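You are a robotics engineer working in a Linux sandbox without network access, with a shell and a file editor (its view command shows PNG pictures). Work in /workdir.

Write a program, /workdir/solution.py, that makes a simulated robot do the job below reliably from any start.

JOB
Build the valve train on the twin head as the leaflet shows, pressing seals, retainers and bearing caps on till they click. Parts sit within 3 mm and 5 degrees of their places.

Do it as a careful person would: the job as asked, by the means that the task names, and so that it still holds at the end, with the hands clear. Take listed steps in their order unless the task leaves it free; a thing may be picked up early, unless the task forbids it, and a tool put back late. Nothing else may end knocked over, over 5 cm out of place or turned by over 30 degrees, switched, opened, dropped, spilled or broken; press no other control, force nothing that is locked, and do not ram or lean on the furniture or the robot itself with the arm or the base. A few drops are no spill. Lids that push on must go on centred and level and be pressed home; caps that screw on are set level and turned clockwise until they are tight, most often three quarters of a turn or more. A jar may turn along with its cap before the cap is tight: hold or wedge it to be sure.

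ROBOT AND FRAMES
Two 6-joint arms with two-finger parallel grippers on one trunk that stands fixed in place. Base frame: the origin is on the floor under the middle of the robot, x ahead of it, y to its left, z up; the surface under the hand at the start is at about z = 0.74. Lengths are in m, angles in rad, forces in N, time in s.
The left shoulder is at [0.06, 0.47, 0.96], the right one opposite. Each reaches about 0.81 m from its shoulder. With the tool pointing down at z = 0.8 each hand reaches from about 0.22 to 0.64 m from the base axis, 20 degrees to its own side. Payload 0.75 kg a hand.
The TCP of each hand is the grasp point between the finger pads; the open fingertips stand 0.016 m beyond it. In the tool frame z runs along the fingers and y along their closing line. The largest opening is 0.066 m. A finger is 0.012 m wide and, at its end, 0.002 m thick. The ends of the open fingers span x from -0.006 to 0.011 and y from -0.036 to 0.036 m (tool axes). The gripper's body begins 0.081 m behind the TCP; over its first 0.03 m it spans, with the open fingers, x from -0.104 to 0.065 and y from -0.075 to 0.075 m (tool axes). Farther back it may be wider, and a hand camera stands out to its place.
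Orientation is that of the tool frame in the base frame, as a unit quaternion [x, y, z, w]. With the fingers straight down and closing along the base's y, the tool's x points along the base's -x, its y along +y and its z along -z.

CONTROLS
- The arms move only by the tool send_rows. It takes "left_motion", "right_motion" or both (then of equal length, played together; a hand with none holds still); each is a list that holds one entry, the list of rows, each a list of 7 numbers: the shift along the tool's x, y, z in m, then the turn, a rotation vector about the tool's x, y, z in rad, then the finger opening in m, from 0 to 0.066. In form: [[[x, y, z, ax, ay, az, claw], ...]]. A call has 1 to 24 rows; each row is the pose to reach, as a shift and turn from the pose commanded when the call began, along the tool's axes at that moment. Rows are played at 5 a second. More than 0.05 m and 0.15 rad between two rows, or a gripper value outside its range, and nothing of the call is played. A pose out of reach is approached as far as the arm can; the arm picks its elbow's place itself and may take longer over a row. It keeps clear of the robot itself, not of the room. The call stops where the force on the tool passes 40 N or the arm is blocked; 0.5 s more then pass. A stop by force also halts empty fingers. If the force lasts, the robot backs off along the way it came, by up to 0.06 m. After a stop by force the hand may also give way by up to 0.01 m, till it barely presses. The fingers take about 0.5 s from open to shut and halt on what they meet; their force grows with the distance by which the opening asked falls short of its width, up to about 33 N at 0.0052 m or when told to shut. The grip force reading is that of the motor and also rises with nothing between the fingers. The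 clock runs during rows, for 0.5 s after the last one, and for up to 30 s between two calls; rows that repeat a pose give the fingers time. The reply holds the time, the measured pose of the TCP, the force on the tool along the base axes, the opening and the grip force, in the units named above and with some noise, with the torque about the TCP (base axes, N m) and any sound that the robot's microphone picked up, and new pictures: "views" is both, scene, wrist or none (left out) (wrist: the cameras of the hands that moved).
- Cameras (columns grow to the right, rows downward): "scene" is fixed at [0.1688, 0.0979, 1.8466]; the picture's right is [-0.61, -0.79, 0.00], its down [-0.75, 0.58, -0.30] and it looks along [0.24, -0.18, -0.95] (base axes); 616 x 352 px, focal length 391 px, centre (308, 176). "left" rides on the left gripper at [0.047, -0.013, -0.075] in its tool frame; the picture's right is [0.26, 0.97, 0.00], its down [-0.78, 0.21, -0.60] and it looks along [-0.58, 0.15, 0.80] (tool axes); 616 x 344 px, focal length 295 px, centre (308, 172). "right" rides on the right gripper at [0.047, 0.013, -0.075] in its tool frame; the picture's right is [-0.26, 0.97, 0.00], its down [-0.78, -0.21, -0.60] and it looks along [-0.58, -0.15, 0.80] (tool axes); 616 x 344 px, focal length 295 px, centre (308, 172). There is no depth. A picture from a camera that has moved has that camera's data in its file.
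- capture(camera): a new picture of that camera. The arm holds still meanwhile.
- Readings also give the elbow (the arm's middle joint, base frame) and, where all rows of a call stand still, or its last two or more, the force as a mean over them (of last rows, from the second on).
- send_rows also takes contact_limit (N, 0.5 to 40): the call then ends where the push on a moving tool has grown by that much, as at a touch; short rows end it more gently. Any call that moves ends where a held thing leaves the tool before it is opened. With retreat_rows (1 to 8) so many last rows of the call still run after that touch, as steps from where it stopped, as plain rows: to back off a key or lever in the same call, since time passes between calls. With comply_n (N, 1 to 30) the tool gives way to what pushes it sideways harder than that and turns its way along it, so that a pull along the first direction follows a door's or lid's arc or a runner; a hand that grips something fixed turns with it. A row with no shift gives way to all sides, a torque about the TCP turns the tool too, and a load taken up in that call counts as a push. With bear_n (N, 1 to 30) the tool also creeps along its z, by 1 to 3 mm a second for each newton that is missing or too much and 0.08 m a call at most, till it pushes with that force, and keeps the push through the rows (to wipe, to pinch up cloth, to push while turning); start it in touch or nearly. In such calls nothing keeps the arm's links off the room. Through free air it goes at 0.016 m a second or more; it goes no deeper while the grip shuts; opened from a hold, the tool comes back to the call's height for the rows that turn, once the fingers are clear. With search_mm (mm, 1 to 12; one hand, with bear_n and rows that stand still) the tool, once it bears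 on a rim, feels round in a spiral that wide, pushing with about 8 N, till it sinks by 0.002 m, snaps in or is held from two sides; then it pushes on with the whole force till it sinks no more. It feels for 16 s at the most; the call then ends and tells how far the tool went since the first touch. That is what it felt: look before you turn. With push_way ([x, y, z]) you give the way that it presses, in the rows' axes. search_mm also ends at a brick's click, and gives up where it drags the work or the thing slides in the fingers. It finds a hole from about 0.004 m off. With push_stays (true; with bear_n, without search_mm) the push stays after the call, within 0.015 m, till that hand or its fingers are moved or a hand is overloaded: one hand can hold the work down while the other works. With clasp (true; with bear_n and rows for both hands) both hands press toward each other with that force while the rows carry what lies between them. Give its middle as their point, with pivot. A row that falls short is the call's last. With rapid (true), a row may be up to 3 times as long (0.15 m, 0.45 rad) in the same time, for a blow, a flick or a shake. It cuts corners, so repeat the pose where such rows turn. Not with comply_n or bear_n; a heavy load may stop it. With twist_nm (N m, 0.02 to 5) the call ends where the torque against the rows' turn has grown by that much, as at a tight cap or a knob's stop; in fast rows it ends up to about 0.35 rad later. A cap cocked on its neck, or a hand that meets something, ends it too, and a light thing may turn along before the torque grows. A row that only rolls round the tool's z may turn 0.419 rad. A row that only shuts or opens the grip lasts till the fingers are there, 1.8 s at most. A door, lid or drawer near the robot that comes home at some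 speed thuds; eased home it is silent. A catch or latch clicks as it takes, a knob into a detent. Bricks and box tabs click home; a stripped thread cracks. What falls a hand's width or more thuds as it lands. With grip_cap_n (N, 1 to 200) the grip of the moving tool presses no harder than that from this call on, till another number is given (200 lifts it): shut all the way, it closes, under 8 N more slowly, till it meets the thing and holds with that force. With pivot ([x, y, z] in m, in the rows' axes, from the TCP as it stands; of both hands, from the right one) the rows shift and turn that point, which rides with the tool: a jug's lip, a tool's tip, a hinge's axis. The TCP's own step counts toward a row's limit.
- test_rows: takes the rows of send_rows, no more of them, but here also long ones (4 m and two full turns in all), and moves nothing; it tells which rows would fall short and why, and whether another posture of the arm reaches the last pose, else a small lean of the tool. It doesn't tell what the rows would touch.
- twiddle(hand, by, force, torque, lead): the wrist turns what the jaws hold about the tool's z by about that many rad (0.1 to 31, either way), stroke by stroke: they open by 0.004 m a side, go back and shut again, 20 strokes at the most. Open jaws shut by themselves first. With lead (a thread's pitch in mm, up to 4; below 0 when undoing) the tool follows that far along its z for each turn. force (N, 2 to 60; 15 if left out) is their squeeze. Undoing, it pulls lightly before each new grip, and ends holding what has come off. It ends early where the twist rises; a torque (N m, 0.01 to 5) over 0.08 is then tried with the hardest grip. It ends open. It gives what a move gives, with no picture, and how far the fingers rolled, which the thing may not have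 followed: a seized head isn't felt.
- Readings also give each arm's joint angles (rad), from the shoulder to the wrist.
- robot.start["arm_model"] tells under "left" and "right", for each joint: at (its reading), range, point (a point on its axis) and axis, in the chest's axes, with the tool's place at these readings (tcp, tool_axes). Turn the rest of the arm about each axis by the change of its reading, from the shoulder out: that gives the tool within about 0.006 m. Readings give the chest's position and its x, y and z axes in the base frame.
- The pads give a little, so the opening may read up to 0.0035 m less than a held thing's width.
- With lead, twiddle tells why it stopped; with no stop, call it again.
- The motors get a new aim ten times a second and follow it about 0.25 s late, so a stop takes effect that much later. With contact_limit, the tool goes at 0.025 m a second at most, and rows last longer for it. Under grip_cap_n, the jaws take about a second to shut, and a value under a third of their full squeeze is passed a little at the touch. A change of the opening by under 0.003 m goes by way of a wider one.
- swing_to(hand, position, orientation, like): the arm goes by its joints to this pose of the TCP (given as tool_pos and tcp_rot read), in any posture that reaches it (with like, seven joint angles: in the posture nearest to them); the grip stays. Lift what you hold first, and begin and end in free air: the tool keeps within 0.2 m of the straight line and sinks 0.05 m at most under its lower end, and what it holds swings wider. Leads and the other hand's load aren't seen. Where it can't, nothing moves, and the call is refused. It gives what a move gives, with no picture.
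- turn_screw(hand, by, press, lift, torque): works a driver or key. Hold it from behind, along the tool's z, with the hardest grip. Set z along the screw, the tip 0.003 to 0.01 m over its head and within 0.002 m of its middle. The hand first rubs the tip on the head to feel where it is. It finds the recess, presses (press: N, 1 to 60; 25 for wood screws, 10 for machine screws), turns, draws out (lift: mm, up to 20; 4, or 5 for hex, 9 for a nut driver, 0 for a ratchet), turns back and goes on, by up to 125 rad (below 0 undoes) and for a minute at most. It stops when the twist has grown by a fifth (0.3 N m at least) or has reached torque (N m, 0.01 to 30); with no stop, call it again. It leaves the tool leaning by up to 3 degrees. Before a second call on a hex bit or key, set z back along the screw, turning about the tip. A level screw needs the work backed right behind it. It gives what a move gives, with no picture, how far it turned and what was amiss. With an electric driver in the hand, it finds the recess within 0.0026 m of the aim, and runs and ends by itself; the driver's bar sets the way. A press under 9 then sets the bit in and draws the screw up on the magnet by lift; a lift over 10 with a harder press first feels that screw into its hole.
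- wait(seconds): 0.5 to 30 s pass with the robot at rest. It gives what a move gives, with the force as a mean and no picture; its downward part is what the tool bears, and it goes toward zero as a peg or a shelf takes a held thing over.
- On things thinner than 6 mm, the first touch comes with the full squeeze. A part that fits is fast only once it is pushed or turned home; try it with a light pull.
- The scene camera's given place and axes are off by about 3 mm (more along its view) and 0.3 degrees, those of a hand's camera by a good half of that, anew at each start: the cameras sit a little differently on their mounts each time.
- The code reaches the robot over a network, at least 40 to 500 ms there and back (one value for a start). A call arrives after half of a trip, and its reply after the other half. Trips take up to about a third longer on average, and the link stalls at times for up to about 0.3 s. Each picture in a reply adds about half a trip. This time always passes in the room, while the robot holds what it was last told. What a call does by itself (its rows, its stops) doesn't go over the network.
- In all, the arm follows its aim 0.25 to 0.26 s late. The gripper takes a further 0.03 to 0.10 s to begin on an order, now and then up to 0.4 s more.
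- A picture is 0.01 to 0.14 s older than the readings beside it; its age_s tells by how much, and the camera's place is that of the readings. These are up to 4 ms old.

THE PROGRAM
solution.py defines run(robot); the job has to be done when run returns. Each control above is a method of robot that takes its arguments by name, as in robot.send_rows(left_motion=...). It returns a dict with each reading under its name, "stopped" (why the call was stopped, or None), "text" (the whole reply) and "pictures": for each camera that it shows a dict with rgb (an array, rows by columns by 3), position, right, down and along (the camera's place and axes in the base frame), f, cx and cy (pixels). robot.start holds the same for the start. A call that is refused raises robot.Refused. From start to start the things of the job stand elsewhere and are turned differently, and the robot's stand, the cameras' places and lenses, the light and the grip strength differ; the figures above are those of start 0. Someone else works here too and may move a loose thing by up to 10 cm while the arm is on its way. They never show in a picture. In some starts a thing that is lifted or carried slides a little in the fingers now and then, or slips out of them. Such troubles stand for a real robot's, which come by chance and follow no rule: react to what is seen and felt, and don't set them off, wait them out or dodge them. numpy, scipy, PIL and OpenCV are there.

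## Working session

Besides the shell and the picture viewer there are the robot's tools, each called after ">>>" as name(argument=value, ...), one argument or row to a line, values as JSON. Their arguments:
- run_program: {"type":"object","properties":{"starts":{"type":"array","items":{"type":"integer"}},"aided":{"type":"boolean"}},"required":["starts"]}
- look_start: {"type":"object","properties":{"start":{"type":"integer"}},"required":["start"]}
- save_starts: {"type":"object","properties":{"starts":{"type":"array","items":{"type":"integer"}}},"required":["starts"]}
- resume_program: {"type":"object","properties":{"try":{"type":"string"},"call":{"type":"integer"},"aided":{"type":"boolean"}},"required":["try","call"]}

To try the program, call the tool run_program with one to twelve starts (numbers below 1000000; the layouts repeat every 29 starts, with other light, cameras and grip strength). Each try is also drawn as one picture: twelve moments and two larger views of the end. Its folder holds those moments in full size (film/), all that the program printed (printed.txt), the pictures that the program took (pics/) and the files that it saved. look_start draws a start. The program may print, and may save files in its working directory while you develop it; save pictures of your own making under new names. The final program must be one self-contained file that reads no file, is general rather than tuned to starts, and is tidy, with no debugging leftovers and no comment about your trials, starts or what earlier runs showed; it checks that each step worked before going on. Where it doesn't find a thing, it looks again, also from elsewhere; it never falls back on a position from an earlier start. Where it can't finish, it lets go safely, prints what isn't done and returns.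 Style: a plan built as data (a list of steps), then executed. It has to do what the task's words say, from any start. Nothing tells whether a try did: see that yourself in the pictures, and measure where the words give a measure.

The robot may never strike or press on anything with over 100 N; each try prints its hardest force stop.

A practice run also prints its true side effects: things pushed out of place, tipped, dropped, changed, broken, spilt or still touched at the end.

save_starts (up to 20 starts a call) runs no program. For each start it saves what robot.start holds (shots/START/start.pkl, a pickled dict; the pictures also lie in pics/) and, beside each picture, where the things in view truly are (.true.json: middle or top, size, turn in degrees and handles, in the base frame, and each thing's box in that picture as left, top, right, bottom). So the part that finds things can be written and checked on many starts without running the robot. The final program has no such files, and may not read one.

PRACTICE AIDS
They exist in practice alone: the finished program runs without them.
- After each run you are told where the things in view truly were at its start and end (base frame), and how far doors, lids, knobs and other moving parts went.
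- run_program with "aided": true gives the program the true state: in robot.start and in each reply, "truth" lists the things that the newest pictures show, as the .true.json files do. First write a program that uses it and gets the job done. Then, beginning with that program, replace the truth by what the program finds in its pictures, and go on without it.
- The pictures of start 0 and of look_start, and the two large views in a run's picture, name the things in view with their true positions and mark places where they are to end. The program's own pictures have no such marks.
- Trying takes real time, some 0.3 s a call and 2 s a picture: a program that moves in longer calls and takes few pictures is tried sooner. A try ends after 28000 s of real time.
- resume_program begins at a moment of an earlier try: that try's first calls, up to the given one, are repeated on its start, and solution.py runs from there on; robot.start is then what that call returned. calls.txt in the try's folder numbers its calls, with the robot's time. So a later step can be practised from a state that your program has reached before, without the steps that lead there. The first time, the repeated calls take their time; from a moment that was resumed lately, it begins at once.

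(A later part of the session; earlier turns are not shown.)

>>> run_program(
  starts=[0,19],
  aided=true,
)

```text
start 0: the program ran to its end; ended at 585 s after 369 calls; force stops 1, the hardest at 43 N; side effects: none; picture: runs/009_start0/film.png
truly, at the start (base frame, m): blue valve spring middle [0.502, 0.292, 0.764], turned 38.0 degrees; bucket tappet middle [0.292, 0.2, 0.752], turned 151.0 degrees; blue valve spring middle [0.289, 0.273, 0.758], turned 108.0 degrees; bucket tappet middle [0.331, 0.024, 0.752], turned -180.0 degrees; blue valve spring middle [0.569, 0.278, 0.764], turned 83.0 degrees; bucket tappet middle [0.4, 0.413, 0.752], turned -102.0 degrees; blue valve spring middle [0.359, 0.2, 0.764], turned -88.0 degrees; bucket tappet middle [0.439, 0.313, 0.758], turned -170.0 degrees; cam housing middle [0.339, -0.334, 0.764], turned -91.0 degrees; camshaft middle [0.445, -0.361, 0.77], turned -102.0 degrees; stem seal middle [0.319, 0.345, 0.752], turned -105.0 degrees; spring retainer middle [0.371, 0.081, 0.745], turned -160.0 degrees; stem seal middle [0.618, 0.248, 0.746], turned 96.0 degrees; spring retainer middle [0.584, -0.082, 0.745], turned 162.0 degrees; spring retainer middle [0.381, 0.313, 0.751], turned -76.0 degrees; spring retainer middle [0.354, -0.028, 0.745], turned 148.0 degrees
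truly, at the end (base frame, m): bucket tappet middle [0.475, -0.071, 0.838], turned 74.0 degrees; blue valve spring middle [0.283, 0.292, 0.758], turned 115.0 degrees; bucket tappet middle [0.475, -0.113, 0.838], turned -165.0 degrees; bucket tappet middle [0.475, -0.029, 0.838], turned 135.0 degrees; cam housing middle [0.475, -0.05, 0.846], turned -90.0 degrees; camshaft middle [0.475, -0.055, 0.863], turned -90.0 degrees; bearing cap middle [0.475, 0.048, 0.872], turned 90.0 degrees; bearing cap middle [0.475, -0.148, 0.872], turned -90.0 degrees; kitting board middle [0.445, 0.25, 0.743], turned -90.0 degrees; camshaft rest middle [0.444, -0.356, 0.755], turned -102.0 degrees; leaflet middle [0.795, -0.141, 0.873], turned -83.0 degrees

start 19: the program crashed; ended at 213 s after 135 calls; force stops 0; side effects: vt spring0 is still touched; picture: runs/009_start19/film.png
truly, at the start (base frame, m): blue valve spring middle [0.385, 0.391, 0.758], turned -137.0 degrees; bucket tappet middle [0.231, 0.251, 0.752], turned 90.0 degrees; blue valve spring middle [0.284, 0.008, 0.758], turned 25.0 degrees; bucket tappet middle [0.505, 0.092, 0.758], turned -26.0 degrees; blue valve spring middle [0.324, 0.374, 0.758], turned 83.0 degrees; bucket tappet middle [0.554, -0.115, 0.752], turned -142.0 degrees; blue valve spring middle [0.263, 0.412, 0.758], turned -95.0 degrees; bucket tappet middle [0.335, 0.035, 0.752], turned -161.0 degrees; cam housing middle [0.333, -0.444, 0.764], turned 87.0 degrees; camshaft middle [0.436, -0.447, 0.77], turned -79.0 degrees; spring retainer middle [0.344, -0.021, 0.745], turned -144.0 degrees; spring retainer middle [0.576, 0.32, 0.745], turned 24.0 degrees; spring retainer middle [0.412, 0.265, 0.751], turned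 78.0 degrees; stem seal middle [0.326, -0.097, 0.746], turned 114.0 degrees; spring retainer middle [0.247, -0.139, 0.745], turned -81.0 degrees; bearing cap middle [0.559, -0.322, 0.749], turned 148.0 degrees
truly, at the end (base frame, m): blue valve spring middle [0.388, -0.069, 0.856], turned 87.0 degrees; bucket tappet middle [0.231, 0.251, 0.752], turned 90.0 degrees; blue valve spring middle [0.425, -0.163, 0.82], turned -1.0 degrees; blue valve spring middle [0.425, -0.079, 0.82], turned -46.0 degrees; bucket tappet middle [0.554, -0.115, 0.752], turned -142.0 degrees; bucket tappet middle [0.335, 0.035, 0.752], turned -161.0 degrees; cam housing middle [0.333, -0.444, 0.764], turned 87.0 degrees; camshaft middle [0.436, -0.447, 0.77], turned -79.0 degrees; spring retainer middle [0.344, -0.021, 0.745], turned -144.0 degrees; stem seal middle [0.425, -0.163, 0.812], turned 106.0 degrees; spring retainer middle [0.415, 0.267, 0.751], turned 78.0 degrees; stem seal middle [0.425, -0.121, 0.812], turned 105.0 degrees; spring retainer middle [0.247, -0.139, 0.745], turned -81.0 degrees; bearing cap middle [0.559, -0.322, 0.749], turned 148.0 degrees; bearing cap middle [0.585, -0.487, 0.749], turned -102.0 degrees; camshaft rest middle [0.436, -0.442, 0.755], turned -79.0 degrees
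Traceback (most recent call last):
  File "solution.py", line 1401, in run
    for k in KINDS: job.install(k); R.save()
                    ~~~~~~~~~~~^^^
  File "solution.py", line 1360, in install
    self.seat(move, held)
    ~~~~~~~~~^^^^^^^^^^^^
  File "solution.py", line 1307, in seat
    arm.run([arm.joints_for(goal(kind.entry + 1.5 * MM))])
    ~~~~~~~^^^^^^^^^^^^^^^^^^^^^^^^^^^^^^^^^^^^^^^^^^^^^^^
  File "solution.py", line 738, in run
    reply = self.robot.send_rows(**{self.hand + "_motion": self.rows_for(chunk)}, **views, **options)
  File "solution.py", line 1374, in call
    r=getattr(s.r,name)(**kw); s.n+=1; s.keep(name,kw,r)
Refused: row 4 steps farther than a row can; nothing moved
```

```bash
cd /workdir; ls; ls src dev runs; wc -l src/*
```

```text
dev
mk.sh
pics
runs
shots
solution.py
src
start0
v
dev:
ba0.py
err0.py
exp1.py
finger.py
finger2.py
finger3.py
fric.py
fric2.py
geo.py
headobs.pkl
kin.py
layouts.py
m_head.py
m_head2.py
m_housing.py
m_small.py
mont.py
survey.py
t_plan.py
x2.py
x3.py
xlib.py
zoom.py

runs:
003_start3
004_start0
005_start0
006_start11
006_start23
006_start6
006_start9
007_start0
008_start0
008_start11
008_start19
008_start23
009_start0
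009_start19

src:
a_base.py
b_edges.py
b_hand.py
c_things.py
d_arm.py
e_space.py
f_head.py
g_world.py
h_job.py
   97 src/a_base.py
  298 src/b_edges.py
   49 src/b_hand.py
  170 src/c_things.py
  165 src/d_arm.py
  226 src/e_space.py
   67 src/f_head.py
   48 src/g_world.py
  242 src/h_job.py
 1362 total
```

```bash
cd /workdir; cat src/a_base.py src/b_edges.py src/b_hand.py
```

```text
import copy
import itertools
import math
from functools import cached_property

import cv2
import numpy as np
from scipy.optimize import least_squares, linear_sum_assignment
from scipy.spatial.transform import Rotation

cv2.setNumThreads(1)
MM = 1e-3
DEG = math.pi / 180
EX, EY, EZ = np.eye(3)
HANDS = ("left", "right")


# ---------------------------------------------------------------- geometry

def turn(vector):
    return cv2.Rodrigues(np.asarray(vector, float).reshape(3, 1))[0]


def turn_of(matrix):
    return Rotation.from_matrix(matrix).as_rotvec()


def about_z(angle):
    c, s = math.cos(angle), math.sin(angle)
    return np.array([[c, -s, 0], [s, c, 0], [0, 0, 1.0]])


def about_y(angle):
    c, s = math.cos(angle), math.sin(angle)
    return np.array([[c, 0, s], [0, 1, 0], [-s, 0, c]])


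def norm(vector):
    return float(np.linalg.norm(vector))


def unit(vector):
    return np.asarray(vector, float) / (np.linalg.norm(vector, axis=-1, keepdims=True) + 1e-12)


def wrap(angle):
    return (angle + math.pi) % (2 * math.pi) - math.pi


def turn_between(a, b):
    """The shortest turn that takes the direction a to the direction b."""
    axis = np.cross(a, b)
    if norm(axis) < 1e-9:
        axis = np.cross(a, EX if abs(a[0]) < 0.9 else EY) * 1e-9
    return turn(axis / norm(axis) * math.atan2(norm(axis), np.dot(a, b)))


def angle_between(a, b):
    return math.atan2(norm(np.cross(a, b)), np.dot(a, b))


class Pose:
    """A place and a turn; a @ b chains poses, a(points) maps points."""

    def __init__(self, p=(0, 0, 0), r=None):
        self.p = np.array(p, float)
        self.r = np.eye(3) if r is None else np.array(r, float)

    def __matmul__(self, other):
        return Pose(self.p + self.r @ other.p, self.r @ other.r)

    def __call__(self, points):
        return np.asarray(points) @ self.r.T + self.p

    @property
    def inv(self):
        return Pose(-self.p @ self.r, self.r.T)

    @property
    def yaw(self):
        return math.atan2(self.r[1, 0], self.r[0, 0])

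    def shifted(self, shift):
        return Pose(self.p + shift, self.r)

    def nudged(self, step, pivot=None):
        """Shifted by step[:3] and turned by step[3:] about the pivot, in outer axes."""
        pivot = self.p if pivot is None else pivot
        r = turn(step[3:])
        return Pose(pivot + r @ (self.p - pivot) + step[:3], r @ self.r)

    def step_from(self, other):
        return np.r_[self.p - other.p, turn_of(self.r @ other.r.T)]


def level(x, y, z, yaw=0.0):
    return Pose((x, y, z), about_z(yaw))


# ---------------------------------------------------------------- wire models

class Shape:
    """Sample points along a thing's edges, and the solids that hide them. Given in mm."""

    def __init__(self, spacing=2.0):
        self.spacing = spacing
        self.points, self.tangents = np.zeros((0, 3)), np.zeros((0, 3))
        self.boxes, self.rods, self.flanks = [], [], []

    def _add(self, points, tangents):
        self.points = np.vstack([self.points, points * MM])
        self.tangents = np.vstack([self.tangents, unit(tangents)])

    def _along(self, a, b):
        n = max(2, int(round(norm(b - a) / self.spacing)))
        return a + np.outer((np.arange(n) + 0.5) / n, b - a)

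    def line(self, a, b):
        a, b = np.array(a, float), np.array(b, float)
        points = self._along(a, b)
        self._add(points, np.tile(b - a, (len(points), 1)))

    def rectangle(self, x0, x1, y0, y1, z):
        corners = [(x0, y0, z), (x1, y0, z), (x1, y1, z), (x0, y1, z)]
        for i in range(4):
            self.line(corners[i - 1], corners[i])

    def ring(self, centre, radius, axes=(EX, EY), arc=(0, 360)):
        n = max(10, int(round(radius * (arc[1] - arc[0]) * DEG / self.spacing * 1.3)))
        a = (arc[0] + (np.arange(n) + 0.5) / n * (arc[1] - arc[0]))[:, None] * DEG
        u, v = axes
        self._add(np.array(centre) + radius * (np.cos(a) * u + np.sin(a) * v), np.cos(a) * v - np.sin(a) * u)

    def box(self, x0, x1, y0, y1, z0, z1, edges=""):
        """A solid block; edges names those that show: t(op), b(ottom), u(pright)."""
        self.boxes.append(np.sort([[x0, y0, z0], [x1, y1, z1]], axis=0) * MM)
        if "t" in edges:
            self.rectangle(x0, x1, y0, y1, z1)
        if "b" in edges:
            self.rectangle(x0, x1, y0, y1, z0)
        if "u" in edges:
            for x in (x0, x1):
                for y in (y0, y1):
                    self.line((x, y, z0), (x, y, z1))

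    def rod(self, a, b, radius, edges="s"):
        """A solid cylinder; edges names those that show: s(ides), its ends a and b."""
        a, b = np.array(a, float), np.array(b, float)
        axis = unit(b - a)
        self.rods.append(np.r_[a * MM, axis, norm(b - a) * MM, radius * MM])
        u = unit(np.cross(EY, axis))
        for name, end in (("a", a), ("b", b)):
            if name in edges:
                self.ring(end, radius, (u, np.cross(axis, u)))
        if "s" in edges:
            self.flanks.append((self._along(a, b) * MM, axis, radius * MM))

    def outline(self, eye):
        """Edge points and their directions as seen from eye, in the shape's own frame."""
        points, tangents = [self.points], [self.tangents]
        for spine, axis, radius in self.flanks:
            across = eye - spine[0] - axis * np.dot(eye - spine[0], axis)
            far = norm(across)
            if far > 1.5 * radius:
                toward, aside = across / far * radius ** 2 / far, np.cross(axis, across / far)
                aside = aside * radius * math.sqrt(1 - (radius / far) ** 2)
                points += [spine + toward + aside, spine + toward - aside]
                tangents += [np.tile(axis, (2 * len(spine), 1))]
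        return np.vstack(points), np.vstack(tangents)

    def hides(self, points, eye, grow=-0.35 * MM):
        """Which points (own frame) lie behind or in one of the solids."""
        way = eye - points
        hidden = np.zeros(len(points), bool)
        if self.boxes:
            boxes = np.array(self.boxes)
            inverse = 1 / np.where(abs(way) < 1e-9, 1e-9, way)
            t0 = (boxes[:, None, 0] - grow - points) * inverse
            t1 = (boxes[:, None, 1] + grow - points) * inverse
            enter, leave = np.minimum(t0, t1).max(2), np.maximum(t0, t1).min(2)
            hidden |= (np.maximum(enter, 0) < np.minimum(leave, 1)).any(0)
        if self.rods:
            rods = np.array(self.rods)
            axis, length, radius = rods[:, 3:6], rods[:, 6:7], rods[:, 7:8] + grow
            offset = points - rods[:, None, :3]
            h, dh = np.einsum("kni,ki->kn", offset, axis), axis @ way.T
            dh = np.where(abs(dh) < 1e-9, 1e-9, dh)
            a = (way ** 2).sum(1) - dh ** 2 + 1e-12
            b = np.einsum("kni,ni->kn", offset, way) - h * dh
            square = b * b - a * ((offset ** 2).sum(2) - h * h - radius ** 2)
            root = np.sqrt(np.maximum(square, 0))
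            t0, t1 = (-grow - h) / dh, (length + grow - h) / dh
            enter = np.maximum(np.maximum((-b - root) / a, np.minimum(t0, t1)), 0)
            leave = np.minimum(np.minimum((root - b) / a, np.maximum(t0, t1)), 1)
            hidden |= ((square > 0) & (enter < leave)).any(0)
        return hidden

    def distance(self, points):
        """How far each point (own frame) lies outside the solids."""
        nearest = np.full(len(points), np.inf)
        for low, high in self.boxes:
            nearest = np.minimum(nearest, outside(np.maximum(low - points, points - high)))
        for rod in self.rods:
            offset = points - rod[:3]
            h = offset @ rod[3:6]
            aside = np.sqrt(np.maximum((offset ** 2).sum(1) - h * h, 0))
            nearest = np.minimum(nearest, outside(np.c_[aside - rod[7], np.maximum(-h, h - rod[6])]))
        return nearest

    @cached_property
    def bounds(self):
        corners = [corner for box in self.boxes for corner in box]
        for rod in self.rods:
            width = rod[7] * np.sqrt(np.maximum(1 - rod[3:6] ** 2, 0))
            corners += [end + side * width for end in (rod[:3], rod[:3] + rod[6] * rod[3:6]) for side in (1, -1)]
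        return np.min(corners, 0), np.max(corners, 0)


def outside(excess):
    return np.sqrt((np.maximum(excess, 0) ** 2).sum(1)) + np.minimum(excess.max(1), 0)


# ---------------------------------------------------------------- pictures

MAT_COLOUR = np.array([100.0, 130.0, 165.0])


class View:
    """A picture with its camera's pose (x right, y down, z along)."""

    def __init__(self, picture):
        self.rgb = np.asarray(picture["rgb"], np.float32)
        self.f = float(picture["f"])
        self.centre = np.array([picture["cx"] - 0.5, picture["cy"] - 0.5])
        u, _, v = np.linalg.svd(np.array([picture["right"], picture["down"], picture["along"]], float).T)
        self.told = Pose(picture["position"], u @ v)
        self.pose = self.told
        self.covered = np.zeros(self.rgb.shape[:2], np.uint8)
        self.mat = MAT_COLOUR

    def project(self, points):
        local = (np.asarray(points) - self.pose.p) @ self.pose.r
        depth = np.maximum(local[..., 2:], 1e-3)
        return local[..., :2] / depth * self.f + self.centre

    def depth(self, points):
        return (np.asarray(points) - self.pose.p) @ self.pose.r[:, 2]

    def ray(self, pixels):
        flat = (np.asarray(pixels, float) - self.centre) / self.f
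        return np.concatenate([flat, np.ones(flat.shape[:-1] + (1,))], -1) @ self.pose.r.T

    def at_height(self, pixels, z):
        rays = self.ray(pixels)
        return self.pose.p + rays * (z - self.pose.p[2]) / np.minimum(rays[..., 2:], -1e-3)

    def open_at(self, pixels, margin=2):
        """Which pixels lie in the picture and are not behind a finger."""
        h, w = self.covered.shape
        u, v = np.moveaxis(np.rint(np.clip(pixels, -1, 1e4)).astype(int), -1, 0)
        inside = (u >= margin) & (v >= margin) & (u < w - margin) & (v < h - margin)
        return inside & (self.covered[np.clip(v, 0, h - 1), np.clip(u, 0, w - 1)] == 0)

    def shows(self, points, margin=2):
        return self.open_at(self.project(points), margin) & (self.depth(points) > 0.02)

    def sample(self, image, pixels):
        pixels = np.asarray(pixels, np.float32)
        flat = pixels.reshape(-1, pixels.shape[-2], 2)
        found = cv2.remap(image, flat[..., 0], flat[..., 1], cv2.INTER_LINEAR, borderMode=cv2.BORDER_REPLICATE)
        return found.reshape(pixels.shape[:-1] + image.shape[2:])

    def colour(self, points):
        return self.sample(self.rgb, self.project(points))

    def balance(self, usual):
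        """Takes the mat's colour as the measure of the light; the usual one where little mat shows."""
        pixels = self.rgb[::4, ::4][self.covered[::4, ::4] == 0] + 1
        red, green, blue = pixels.T
        matlike = (blue > 1.28 * red) & (blue < 2.2 * red) & (blue > 1.08 * green) & (blue < 1.5 * green) & (green > 60)
        self.mat = np.median(pixels[matlike], 0) if matlike.sum() > 500 else usual

    @cached_property
    def tone(self):
        """The picture with the mat in its nominal colour."""
        return cv2.GaussianBlur(self.rgb, (0, 0), 0.6) * (MAT_COLOUR / self.mat).astype(np.float32)

    @cached_property
    def slopes(self):
        return slopes_of(self.rgb)


def slopes_of(image):
    smooth = cv2.GaussianBlur(image, (0, 0), 0.7)
    return [cv2.Scharr(smooth, cv2.CV_32F, dx, 1 - dx) / 32 for dx in (1, 0)]


def edge_profiles(view, pixels, normals, reach):
    """How strong an edge lies across each normal, at whole pixels from -reach to reach."""
    spots = pixels[:, None] + np.arange(-reach, reach + 1)[:, None] * normals[:, None]
    gx, gy = (view.sample(s, spots).reshape(len(pixels), 2 * reach + 1, -1) for s in view.slopes)
    nx, ny = normals[:, 0, None, None], normals[:, 1, None, None]
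    across = np.sqrt(((gx * nx + gy * ny) ** 2).mean(2))
    along = np.sqrt(((gy * nx - gx * ny) ** 2).mean(2))
    return across, (along < 0.55 * across + 0.5) & view.open_at(spots, 1)


def find_edges(view, pixels, normals, reach, keep=3):
    """The few strongest edges along each normal: their offsets (px) and strengths (0 to 1)."""
    strength, valid = edge_profiles(view, pixels, normals, reach + 1)
    before, here, after = strength[:, :-2], strength[:, 1:-1], strength[:, 2:]
    peaks = np.where((here >= before) & (here > after) & valid[:, 1:-1] & (here > 2.5), here, 0)
    offsets = np.arange(-reach, reach + 1) + 0.5 * (after - before) / np.maximum(2 * here - before - after, 1e-3)
    best = np.argsort(-peaks, 1)[:, :keep]
    peaks = np.take_along_axis(peaks, best, 1)
    weights = np.minimum(peaks / 12, 1) * np.sqrt(peaks / (peaks[:, :1] + 1e-6))
    return np.where(peaks > 0, np.take_along_axis(offsets, best, 1), 99), weights


def visible_edges(view, bodies, blockers=()):
    """The edge points of the bodies (shape, pose) that the view shows, with their normals in it."""
    eye = view.pose.p
    points, tangents = [], []
    for shape, pose in bodies:
        p, t = shape.outline(pose.inv(eye))
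        points.append(pose(p))
        tangents.append(t @ pose.r.T)
    points, tangents = np.vstack(points), np.vstack(tangents)
    keep = view.shows(points, 3)
    points, tangents = points[keep], tangents[keep]
    for group, grow in ((bodies, -0.35 * MM), (blockers, 1.2 * MM)):
        for shape, pose in group:
            back = pose.inv
            keep = ~shape.hides(back(points), back(eye), grow)
            points, tangents = points[keep], tangents[keep]
    pixels = view.project(points)
    ahead = view.project(points + 0.1 * MM * tangents) - pixels
    normals = unit(ahead)[:, ::-1] * (1, -1)
    heading = np.rint(np.arctan2(normals[:, 1], normals[:, 0]) * 4 / math.pi) % 4
    cells = np.floor(pixels / 2.5) @ (4, 4000) + heading
    keep = np.unique(cells, return_index=True)[1]
    return points[keep], pixels[keep], normals[keep]


def edge_jacobian(view, points, normals, pivot):
    """Pixels along each normal for a shift of the points and a turn about the pivot."""
    local = (points - view.pose.p) @ view.pose.r
    slope = np.c_[normals, -(normals * local[:, :2]).sum(1) / local[:, 2]] * (view.f / local[:, 2:])
    slope = slope @ view.pose.r.T
    return np.c_[slope, np.cross(points - pivot, slope)]


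def spread(shift, tilt, spin=None, height=None):
    """The weight matrix of a guess that is good to so many mm and degrees."""
    sigma = np.r_[np.array([shift, shift, shift if height is None else height]) * MM,
                  np.array([tilt, tilt, tilt if spin is None else spin]) * DEG]
    return np.diag(sigma ** -2.0)


class Fit:
    """Where a thing's edges fit best, how well, and how sure that is."""

    def __init__(self, pose, share=0.0, count=0, weight=None, cost=0.0):
        self.pose, self.share, self.count, self.cost = pose, share, count, cost
        self.weight = np.zeros((6, 6)) if weight is None else weight


def fit_edges(views, shapes, guess, prior, reaches=(6, 3, 2), blockers=(), anchor=None):
    """Moves a rigid group of shapes (shape, pose in the group) till its edges lie on the views' edges."""
    pose, anchor = guess, anchor or guess
    result = Fit(pose)
    for reach in reaches:
        rows, offsets, strengths = [], [], []
        for view in views:
            points, pixels, normals = visible_edges(view, [(s, pose @ p) for s, p in shapes], blockers)
            if len(points):
                found, strength = find_edges(view, pixels, normals, reach)
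                rows.append(edge_jacobian(view, points, normals, pose.p))
                offsets.append(found)
                strengths.append(strength)
        if sum(map(len, rows)) < 6:
            return Fit(pose)
        rows, offsets, strengths = np.vstack(rows), np.vstack(offsets), np.vstack(strengths)
        drift, step = pose.step_from(anchor), np.zeros(6)
        for scale in np.geomspace(0.7 * reach, max(0.5, 0.15 * reach), 6):
            miss = offsets - (rows @ step)[:, None]
            votes = strengths * np.exp(-0.5 * (miss / scale) ** 2)
            votes /= (votes.sum(1, keepdims=True) + 0.15) * max(scale, 0.8) ** 2
            weight = rows.T @ (rows * votes.sum(1)[:, None])
            step += np.linalg.solve(weight + prior, rows.T @ (votes * miss).sum(1) - prior @ (drift + step))
        miss = offsets - (rows @ step)[:, None]
        hits = (np.minimum(2 * strengths, 1) * np.exp(-0.5 * (miss / 0.8) ** 2)).max(1)
        pose = pose.nudged(step)
        result = Fit(pose, hits.mean(), hits.sum(), weight, (drift + step) @ prior @ (drift + step))
    return result


# ---------------------------------------------------------------- the gripper as its camera sees it

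OPEN = 66 * MM
TIP = 16.3 * MM
# Corners of a finger in the tool frame (mm), y counted outward from its half of the opening.
FAR_TIP, NEAR_TIP, HEEL = (-1.4, 0, 16.3), (8.35, 0, 16.3), (8.35, 2, 16.3)
FAR_ROOT, NEAR_ROOT = (-23.8, 6.3, -45.8), (17.9, 22.6, -30.8)
FINGER_HULLS = (
    [FAR_TIP, NEAR_TIP, HEEL, (-28, 7.5, -58), (-28, 30, -58), (20.5, 28.5, -44), (18, 6, -44)],
    [(21 + 10.3 * math.cos(a), y, -52.5 + 10.3 * math.sin(a)) for a in np.arange(16) * math.pi / 8 for y in (9.5, 25)]
    + [(-28, 9.5, -58), (-28, 30, -58), (28, 30, -62), (-28, 9.5, -85), (-28, 40, -85)])


def on_finger(corners, side, gap):
    return (np.array(corners, float) + (0, gap / MM / 2, 0)) * (1, side, 1)


def finger_edges(gap):
    shape = Shape(1.0)
    for side in (1, -1):
        for a, b, end in ((FAR_TIP, FAR_ROOT, 0.75), (FAR_TIP, NEAR_TIP, 0.9), (HEEL, NEAR_ROOT, 0.75)):
            a, b = on_finger([a, b], side, gap)
            shape.line(a + 0.07 * (b - a), a + end * (b - a))
    return shape


def cover_fingers(view, mount, gap):
    """Marks the pixels that the fingers hide."""
    for side in (1, -1):
        for hull in FINGER_HULLS:
            local = mount.inv(on_finger(hull, side, gap) * MM)
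            pixels = local[:, :2] / np.maximum(local[:, 2:], 4 * MM) * view.f + view.centre
            cv2.fillConvexPoly(view.covered, cv2.convexHull(np.rint(pixels).astype(np.int32)), 1)
    view.covered = cv2.dilate(view.covered, np.ones((5, 5), np.uint8))


def tool_pose(reply, hand):
    return Pose(reply[hand + "_tool_pos"], Rotation.from_quat(reply[hand + "_tcp_rot"]).as_matrix())


def find_mount(reply, hand):
    """The camera's pose in the tool frame, set right by where it sees the fingers."""
    view = View(reply["pictures"][hand])
    view.pose = tool_pose(reply, hand).inv @ view.told
    edges = finger_edges(reply[hand + "_finger_gap"])
    fit = fit_edges([view], [(edges, Pose())], Pose(), spread(2, 0.15), (16, 10, 5, 3, 2))
    return fit.pose.inv @ view.pose if fit.share > 0.5 else view.pose
```

```bash
cd /workdir; cat src/c_things.py src/d_arm.py
```

```text
# ---------------------------------------------------------------- the things of the job (sizes in mm)

TABLE = 0.74
BOARD = 6 * MM
STEMS = (-63, -21, 21, 63)
STEM_TIP = 106.5
DOWEL_TOP = 90.7
HOUSING_FOOT = 81.5
TOWER_TOP = 42.2


def head_shape():
    """Its x points to the sprocket's end, and z up from the table."""
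    shape = Shape(2.5)
    shape.box(-134.7, 134.7, -59.6, 59.6, 0.2, 12, "tb")
    shape.box(-112.9, 112.9, -41.9, 41.9, 12, 58.2, "tu")
    shape.box(-110, 110, -39.25, 39.25, 12, 62, "t")
    shape.rectangle(59.7, 110.2, -56.8, -47.1, 12)
    for end in (1, -1):
        shape.box(end * 86.4, end * 109.4, -25.3, 25.3, 62, 81.4, "tu")
        shape.rod((end * 98, 0, 81.4), (end * 98, 0, DOWEL_TOP - 2), 3.7, "sa")
        shape.ring((end * 98, 0, DOWEL_TOP), 2.5)
        for side in (1, -1):
            shape.ring((end * 126, side * 51, 12.2), 5.5)
    shape.spacing = 1.5
    for x in STEMS:
        shape.rod((x, 0, 73.5), (x, 0, STEM_TIP), 2.65, "sb")
        shape.rod((x, 0, 63.3), (x, 0, 73.5), 4.5, "sab")
        shape.rod((x, 0, 62), (x, 0, 63.3), 9, "b")
    return shape


def seal_shape():
    shape = Shape(0.8)
    shape.rod((0, 0, 0.3), (0, 0, 9), 7, "sa")
    shape.rod((0, 0, 9.3), (0, 0, 13), 6.2, "sab")
    shape.ring((0, 0, 13), 3)
    return shape


def spring_shape():
    shape = Shape(1.5)
    shape.rod((0, 0, 0.8), (0, 0, 35.2), 11.8, "sab")
    return shape


def retainer_shape():
    shape = Shape(1.0)
    shape.rod((0, 0, 3.2), (0, 0, 11), 12, "sab")
    shape.rod((0, 0, 0), (0, 0, 3.2), 8, "")
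    shape.ring((0, 0, 11), 5.2)
    return shape


def tappet_shape():
    shape = Shape(1.2)
    shape.rod((0, 0, 0.3), (0, 0, 23), 14.9, "sa")
    shape.rod((0, 0, 23), (0, 0, 24), 14.4, "b")
    return shape


def housing_shape():
    shape = Shape(2.0)
    shape.box(-110.5, 110.5, -25.4, 25.4, 0, 21, "tbu")
    for x in STEMS:
        shape.ring((x, 0, 21), 15.75)
    for end in (1, -1):
        shape.box(end * 88.5, end * 107.5, -25.4, 25.4, 21, 32)
        for side in (1, -1):
            shape.box(end * 88.5, end * 107.5, side * 10.1, side * 25.4, 21, TOWER_TOP, "t")
            shape.rod((end * 98.2, side * 18, TOWER_TOP), (end * 98.2, side * 18, 48.5), 2.5, "sb")
            for x in (88.5, 107.5):
                shape.line((end * x, side * 25.4, 21), (end * x, side * 25.4, TOWER_TOP))
    return shape


def camshaft_shape():
    """Its x runs along the shaft to the sprocket, from midway between the journals."""
    shape = Shape(1.5)

    def piece(x0, x1, radius, edges):
        shape.rod((x0, 0, 0), (x1, 0, 0), radius, edges)

    breaks = [-83.8] + [x + side * 6 for x in STEMS for side in (-1, 1)] + [83.8]
    for x0, x1 in zip(breaks[::2], breaks[1::2]):
        piece(x0, x1, 7.6, "sab")
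    for x in STEMS:
        piece(x - 6, x + 6, 12, "")
    for end in (1, -1):
        piece(end * 84, end * 86, 12.2, "a")
        piece(end * 86, end * 108.2, 9.8, "sb")
    piece(108.2, 115, 7.6, "s")
    piece(115, 120.5, 20, "sab")
    return shape


def cap_shape():
    """Its x runs along the camshaft."""
    shape = Shape(1.2)
    shape.box(-9.3, 9.3, -25.2, 25.2, 0.5, 18, "tu")
    for side in (1, -1):
        shape.ring((0, side * 18, 18), 3.2)
        shape.ring((side * 9.3, 0, -0.5), 10.2, (EY, EZ), (10, 170))
        shape.line((-9.3, side * 25.2, 0.5), (9.3, side * 25.2, 0.5))
        for end in (1, -1):
            shape.line((end * 9.3, side * 10, 0.5), (end * 9.3, side * 25.2, 0.5))
    return shape


def rest_shape():
    shape = Shape()
    shape.box(-110, 110, -22, 22, 0, 6, "t")
    for end in (1, -1):
        shape.box(end * 90, end * 106, -20, 20, 6, 31)
    return shape


class Kind:
    """A kind of part: its shape, where the fingers take it, and its seats on the head."""

    def __init__(self, name, shape, widths, hold, seats, entry, click=0, drop=0):
        self.name, self.shape, self.click, self.drop = name, shape, click, drop * MM
        self.round = not isinstance(widths, dict)
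        self.widths = widths
        self.hold = np.array(hold) * MM
        self.seats = [Pose(np.array(seat) * MM) for seat in seats]
        self.entry = (entry - seats[0][2]) * MM
        low, high = shape.bounds
        self.middle = (low + high) / 2
        self.size = high - low
        self.spins = np.arange(24) * 15 * DEG if self.round else (0,) if "shaft" in name else (0, math.pi)

    def width(self, azimuth):
        """How wide it is for fingers that lean toward this azimuth of its own frame."""
        return MM * (self.widths if self.round else self.widths[round(azimuth / DEG) % 360])


def on_stems(z):
    return [(x, 0, z) for x in STEMS]


HEAD, REST = head_shape(), rest_shape()
AXLE = HOUSING_FOOT + TOWER_TOP
SEAL = Kind("stem seal", seal_shape(), 14, (0, 0, 7), on_stems(64.5), STEM_TIP, click=20)
SPRING = Kind("valve spring", spring_shape(), 24, (0, 0, 26), on_stems(62), STEM_TIP)
RETAINER = Kind("spring retainer", retainer_shape(), 24, (0, 0, 8.5), on_stems(95), STEM_TIP, click=20)
HOUSING = Kind("cam housing", housing_shape(), {0: 52, 180: 52}, (0, 0, 9), [(0, 0, HOUSING_FOOT)], STEM_TIP)
TAPPET = Kind("tappet", tappet_shape(), 30, (0, 0, 18), on_stems(85), HOUSING_FOOT + 21, drop=8)
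CAMSHAFT = Kind("camshaft", camshaft_shape(), {0: 15, 180: 15}, (5, 0, 0), [(0, 0, AXLE)], AXLE + 14)
CAP = Kind("bearing cap", cap_shape(), {0: 52, 90: 20, 180: 52, 270: 20}, (0, 0, 9),
           [(end * 98.2, 0, AXLE) for end in (1, -1)], AXLE + 7, click=20)
KINDS = (SEAL, SPRING, RETAINER, HOUSING, TAPPET, CAMSHAFT, CAP)


class Part:
    """A loose part, where it was last seen."""

    def __init__(self, kind, pose, score=1.0):
        self.kind, self.pose, self.score = kind, pose, score
        self.failures = 0

    @property
    def middle(self):
        return self.pose(self.kind.middle)

    @property
    def lean(self):
        return angle_between(self.pose.r[:, 2], EZ)


# ---------------------------------------------------------------- the arms

UPPER_ARM, ELBOW_OFFSET, FOREARM, WRIST = 0.3058, 0.1956, 0.3002, 0.1997
SHOULDERS = {"left": np.array([0.06, 0.47, 0.96]), "right": np.array([0.06, -0.47, 0.96])}
DOWN = np.diag([-1.0, 1, -1])
LOWEST = np.array([-2.9, -1.7, 0.40, -2.3, 0.22, -2.95])
HIGHEST = np.array([2.9, 1.19, 3.0, 2.3, 2.12, 2.95])
# A joint rests SAG beyond its aim on average, and trails it by FRICTION either way.
SAG = np.array([0, 14, -10, 0, 16, -3]) * 1e-3
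FRICTION = np.array([3, 13, 6, 2, 4, 2]) * 1e-3
# How far off the readings may be: joint zeros, bending under weight, the shoulder's place, the camera's aim.
ERROR_SPREAD = np.r_[np.array([1.5, 0.6, 0.8, 3, 2.5, 2.5, 0.5, 0.5, 0.5]) * DEG, [1.0 * MM] * 3, [0.15 * DEG] * 3]


def forward(hand, q):
    """The tool's pose for the angles of waist, shoulder, elbow, forearm roll, wrist and tool roll."""
    waist = about_z(q[0])
    forearm = waist @ about_y(q[1] + q[2])
    tool = forearm @ about_z(q[3]) @ about_y(q[4]) @ about_z(q[5])
    elbow = SHOULDERS[hand] + UPPER_ARM * (waist @ about_y(q[1] + ELBOW_OFFSET))[:, 2]
    return Pose(elbow + FOREARM * forearm[:, 2] + WRIST * tool[:, 2], tool)


def inverse(hand, pose):
    x, y, z = pose.p - WRIST * pose.r[:, 2] - SHOULDERS[hand]
    waist, out = math.atan2(y, x), math.hypot(x, y)
    bend = math.acos(max(-1, min(1, (out ** 2 + z ** 2 - UPPER_ARM ** 2 - FOREARM ** 2) / (2 * UPPER_ARM * FOREARM))))
    upper = math.atan2(out, z) - math.atan2(FOREARM * math.sin(bend), UPPER_ARM + FOREARM * math.cos(bend))
    m = (about_z(waist) @ about_y(upper + bend)).T @ pose.r
    return np.array([waist, upper - ELBOW_OFFSET, bend + ELBOW_OFFSET, math.atan2(m[1, 2], m[0, 2]),
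                     math.acos(max(-1, min(1, m[2, 2]))), math.atan2(m[2, 1], -m[2, 0])])


def joint_errors(q, errors):
    upper, fore = math.sin(q[1] + ELBOW_OFFSET), math.sin(q[1] + q[2])
    loads = np.array([0, (upper + fore) / 2 - 0.8, fore - 0.9, 0, math.sin(q[1] + q[2] + q[4] * math.cos(q[3])), 0])
    return errors[:6] + loads * errors[[6, 6, 7, 7, 8, 8]]


def true_pose(hand, q, errors):
    pose = forward(hand, q + joint_errors(q, errors))
    return Pose(pose.p + errors[9:12], pose.r @ turn(errors[12:]))


def leaning(azimuth, tilt):
    """The tool's turn when it points down and its tips lean out toward the azimuth."""
    return about_z(azimuth) @ about_y(-tilt) @ DOWN


class Arm:
    """One arm: what it reads, what it was last told, and how its readings err."""

    def __init__(self, robot, hand):
        self.robot, self.hand = robot, hand
        self.errors = np.zeros(len(ERROR_SPREAD))
        self.mount = find_mount(robot.start, hand)
        self.mat = MAT_COLOUR
        self.claw = OPEN
        self.play = np.zeros(6)
        self.read(robot.start)
        self.aim = self.q - SAG

    def read(self, reply):
        self.reply = reply
        self.q = inverse(self.hand, tool_pose(reply, self.hand))
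        self.gap = reply[self.hand + "_finger_gap"]

    @property
    def pose(self):
        return self.pose_at(self.q)

    def pose_at(self, q):
        return true_pose(self.hand, q, self.errors)

    def joints_for(self, pose):
        q = inverse(self.hand, Pose(pose.p - self.errors[9:12], pose.r @ turn(-self.errors[12:])))
        return q - joint_errors(q - self.errors[:6], self.errors)

    def view(self):
        """The hand camera's picture in the last reply."""
        view = View(self.reply["pictures"][self.hand])
        view.arm, view.q, view.pose = self, self.q, self.pose @ self.mount
        cover_fingers(view, self.mount, self.gap)
        view.balance(self.mat)
        self.mat = view.mat
        return view

    def aims_for(self, path):
        """The aims that lead the joints along the path in spite of their friction."""
        aims, play, last = [self.aim], self.play, self.q
        for q in path:
            play = np.clip(play + 6 * (q - last), -FRICTION, FRICTION)
            aim, before, last = self.aim + q - self.q + play - self.play, aims[-1], q
            step = forward(self.hand, aim).step_from(forward(self.hand, before))
            pieces = math.ceil(max(norm(step[:3]) / 0.047, norm(step[3:]) / 0.14, 0.1))
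            aims += [before + (aim - before) * (i + 1) / pieces for i in range(pieces)]
        return aims[1:]

    def rows_for(self, aims):
        back = forward(self.hand, self.aim).inv
        steps = [back @ forward(self.hand, aim) for aim in aims]
        return [[[*step.p.tolist(), *turn_of(step.r).tolist(), float(self.claw)] for step in steps]]

    def played(self, aim, reply, free=True):
        """Books a call's outcome. Where the robot chose its own way, its aim is guessed from the readings."""
        before = self.q
        self.read(reply)
        if free and not reply["stopped"] and "out of reach" not in reply["text"]:
            self.play = np.clip(self.play + (aim - self.aim) - (self.q - before), -FRICTION, FRICTION)
            self.aim = aim
        else:
            self.play = np.zeros(6)
            self.aim = self.q - SAG

    def run(self, path, rest=0, look=False, **options):
        """Plays a path of joint angles, then rests so many rows. Returns why it stopped, if it did."""
        aims = self.aims_for(path)
        aims += (aims[-1:] or [self.aim]) * rest
        for first in range(0, len(aims), 24):
            chunk = aims[first:first + 24]
            views = {"views": "wrist"} if look and first + 24 >= len(aims) else {}
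            reply = self.robot.send_rows(**{self.hand + "_motion": self.rows_for(chunk)}, **views, **options)
            self.played(chunk[-1], reply, free="bear_n" not in options and "comply_n" not in options)
            if reply["stopped"]:
                return reply["stopped"]
        return None

    def look(self):
        if self.hand not in (self.reply.get("pictures") or {}):
            self.run([], rest=1, look=True)
        return self.view()

    def grip(self, claw, **options):
        self.claw = min(max(claw, 0), OPEN)
        return self.run([], rest=2, **options)

    def straight(self, goal, step=0.025, start=None):
        """Joint angles along the straight way to the goal."""
        start = start or self.pose
        way = goal.step_from(start)
        count = math.ceil(max(norm(way[:3]) / step, norm(way[3:]) / 0.1, 0.1))
        return [self.joints_for(start.nudged(way * (i + 1) / count)) for i in range(count)]

    def sweep(self, start, end):
        """Joint angles evenly from start to end, as few as the rows allow."""
        places = [forward(self.hand, start + (end - start) * i / 6) for i in range(7)]
        steps = [b.step_from(a) for a, b in zip(places, places[1:])]
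        count = math.ceil(6 * max(max(norm(s[:3]) / 0.042, norm(s[3:]) / 0.13, 0.01) for s in steps))
        return [start + (end - start) * (i + 1) / count for i in range(count)]

    def miss(self, goal, point):
        """How far a point of the tool is from where the goal has it."""
        return goal(point) - self.pose(point)

    def settle(self, goal, point, aside, height, tries=4):
        """Corrects till a point of the tool is that near its goal sideways and in height."""
        for _ in range(tries):
            miss = self.miss(goal, point)
            if norm(miss[:2]) < aside and abs(miss[2]) < height:
                return True
            if self.run([self.joints_for(goal)]):
                break
        return False
```

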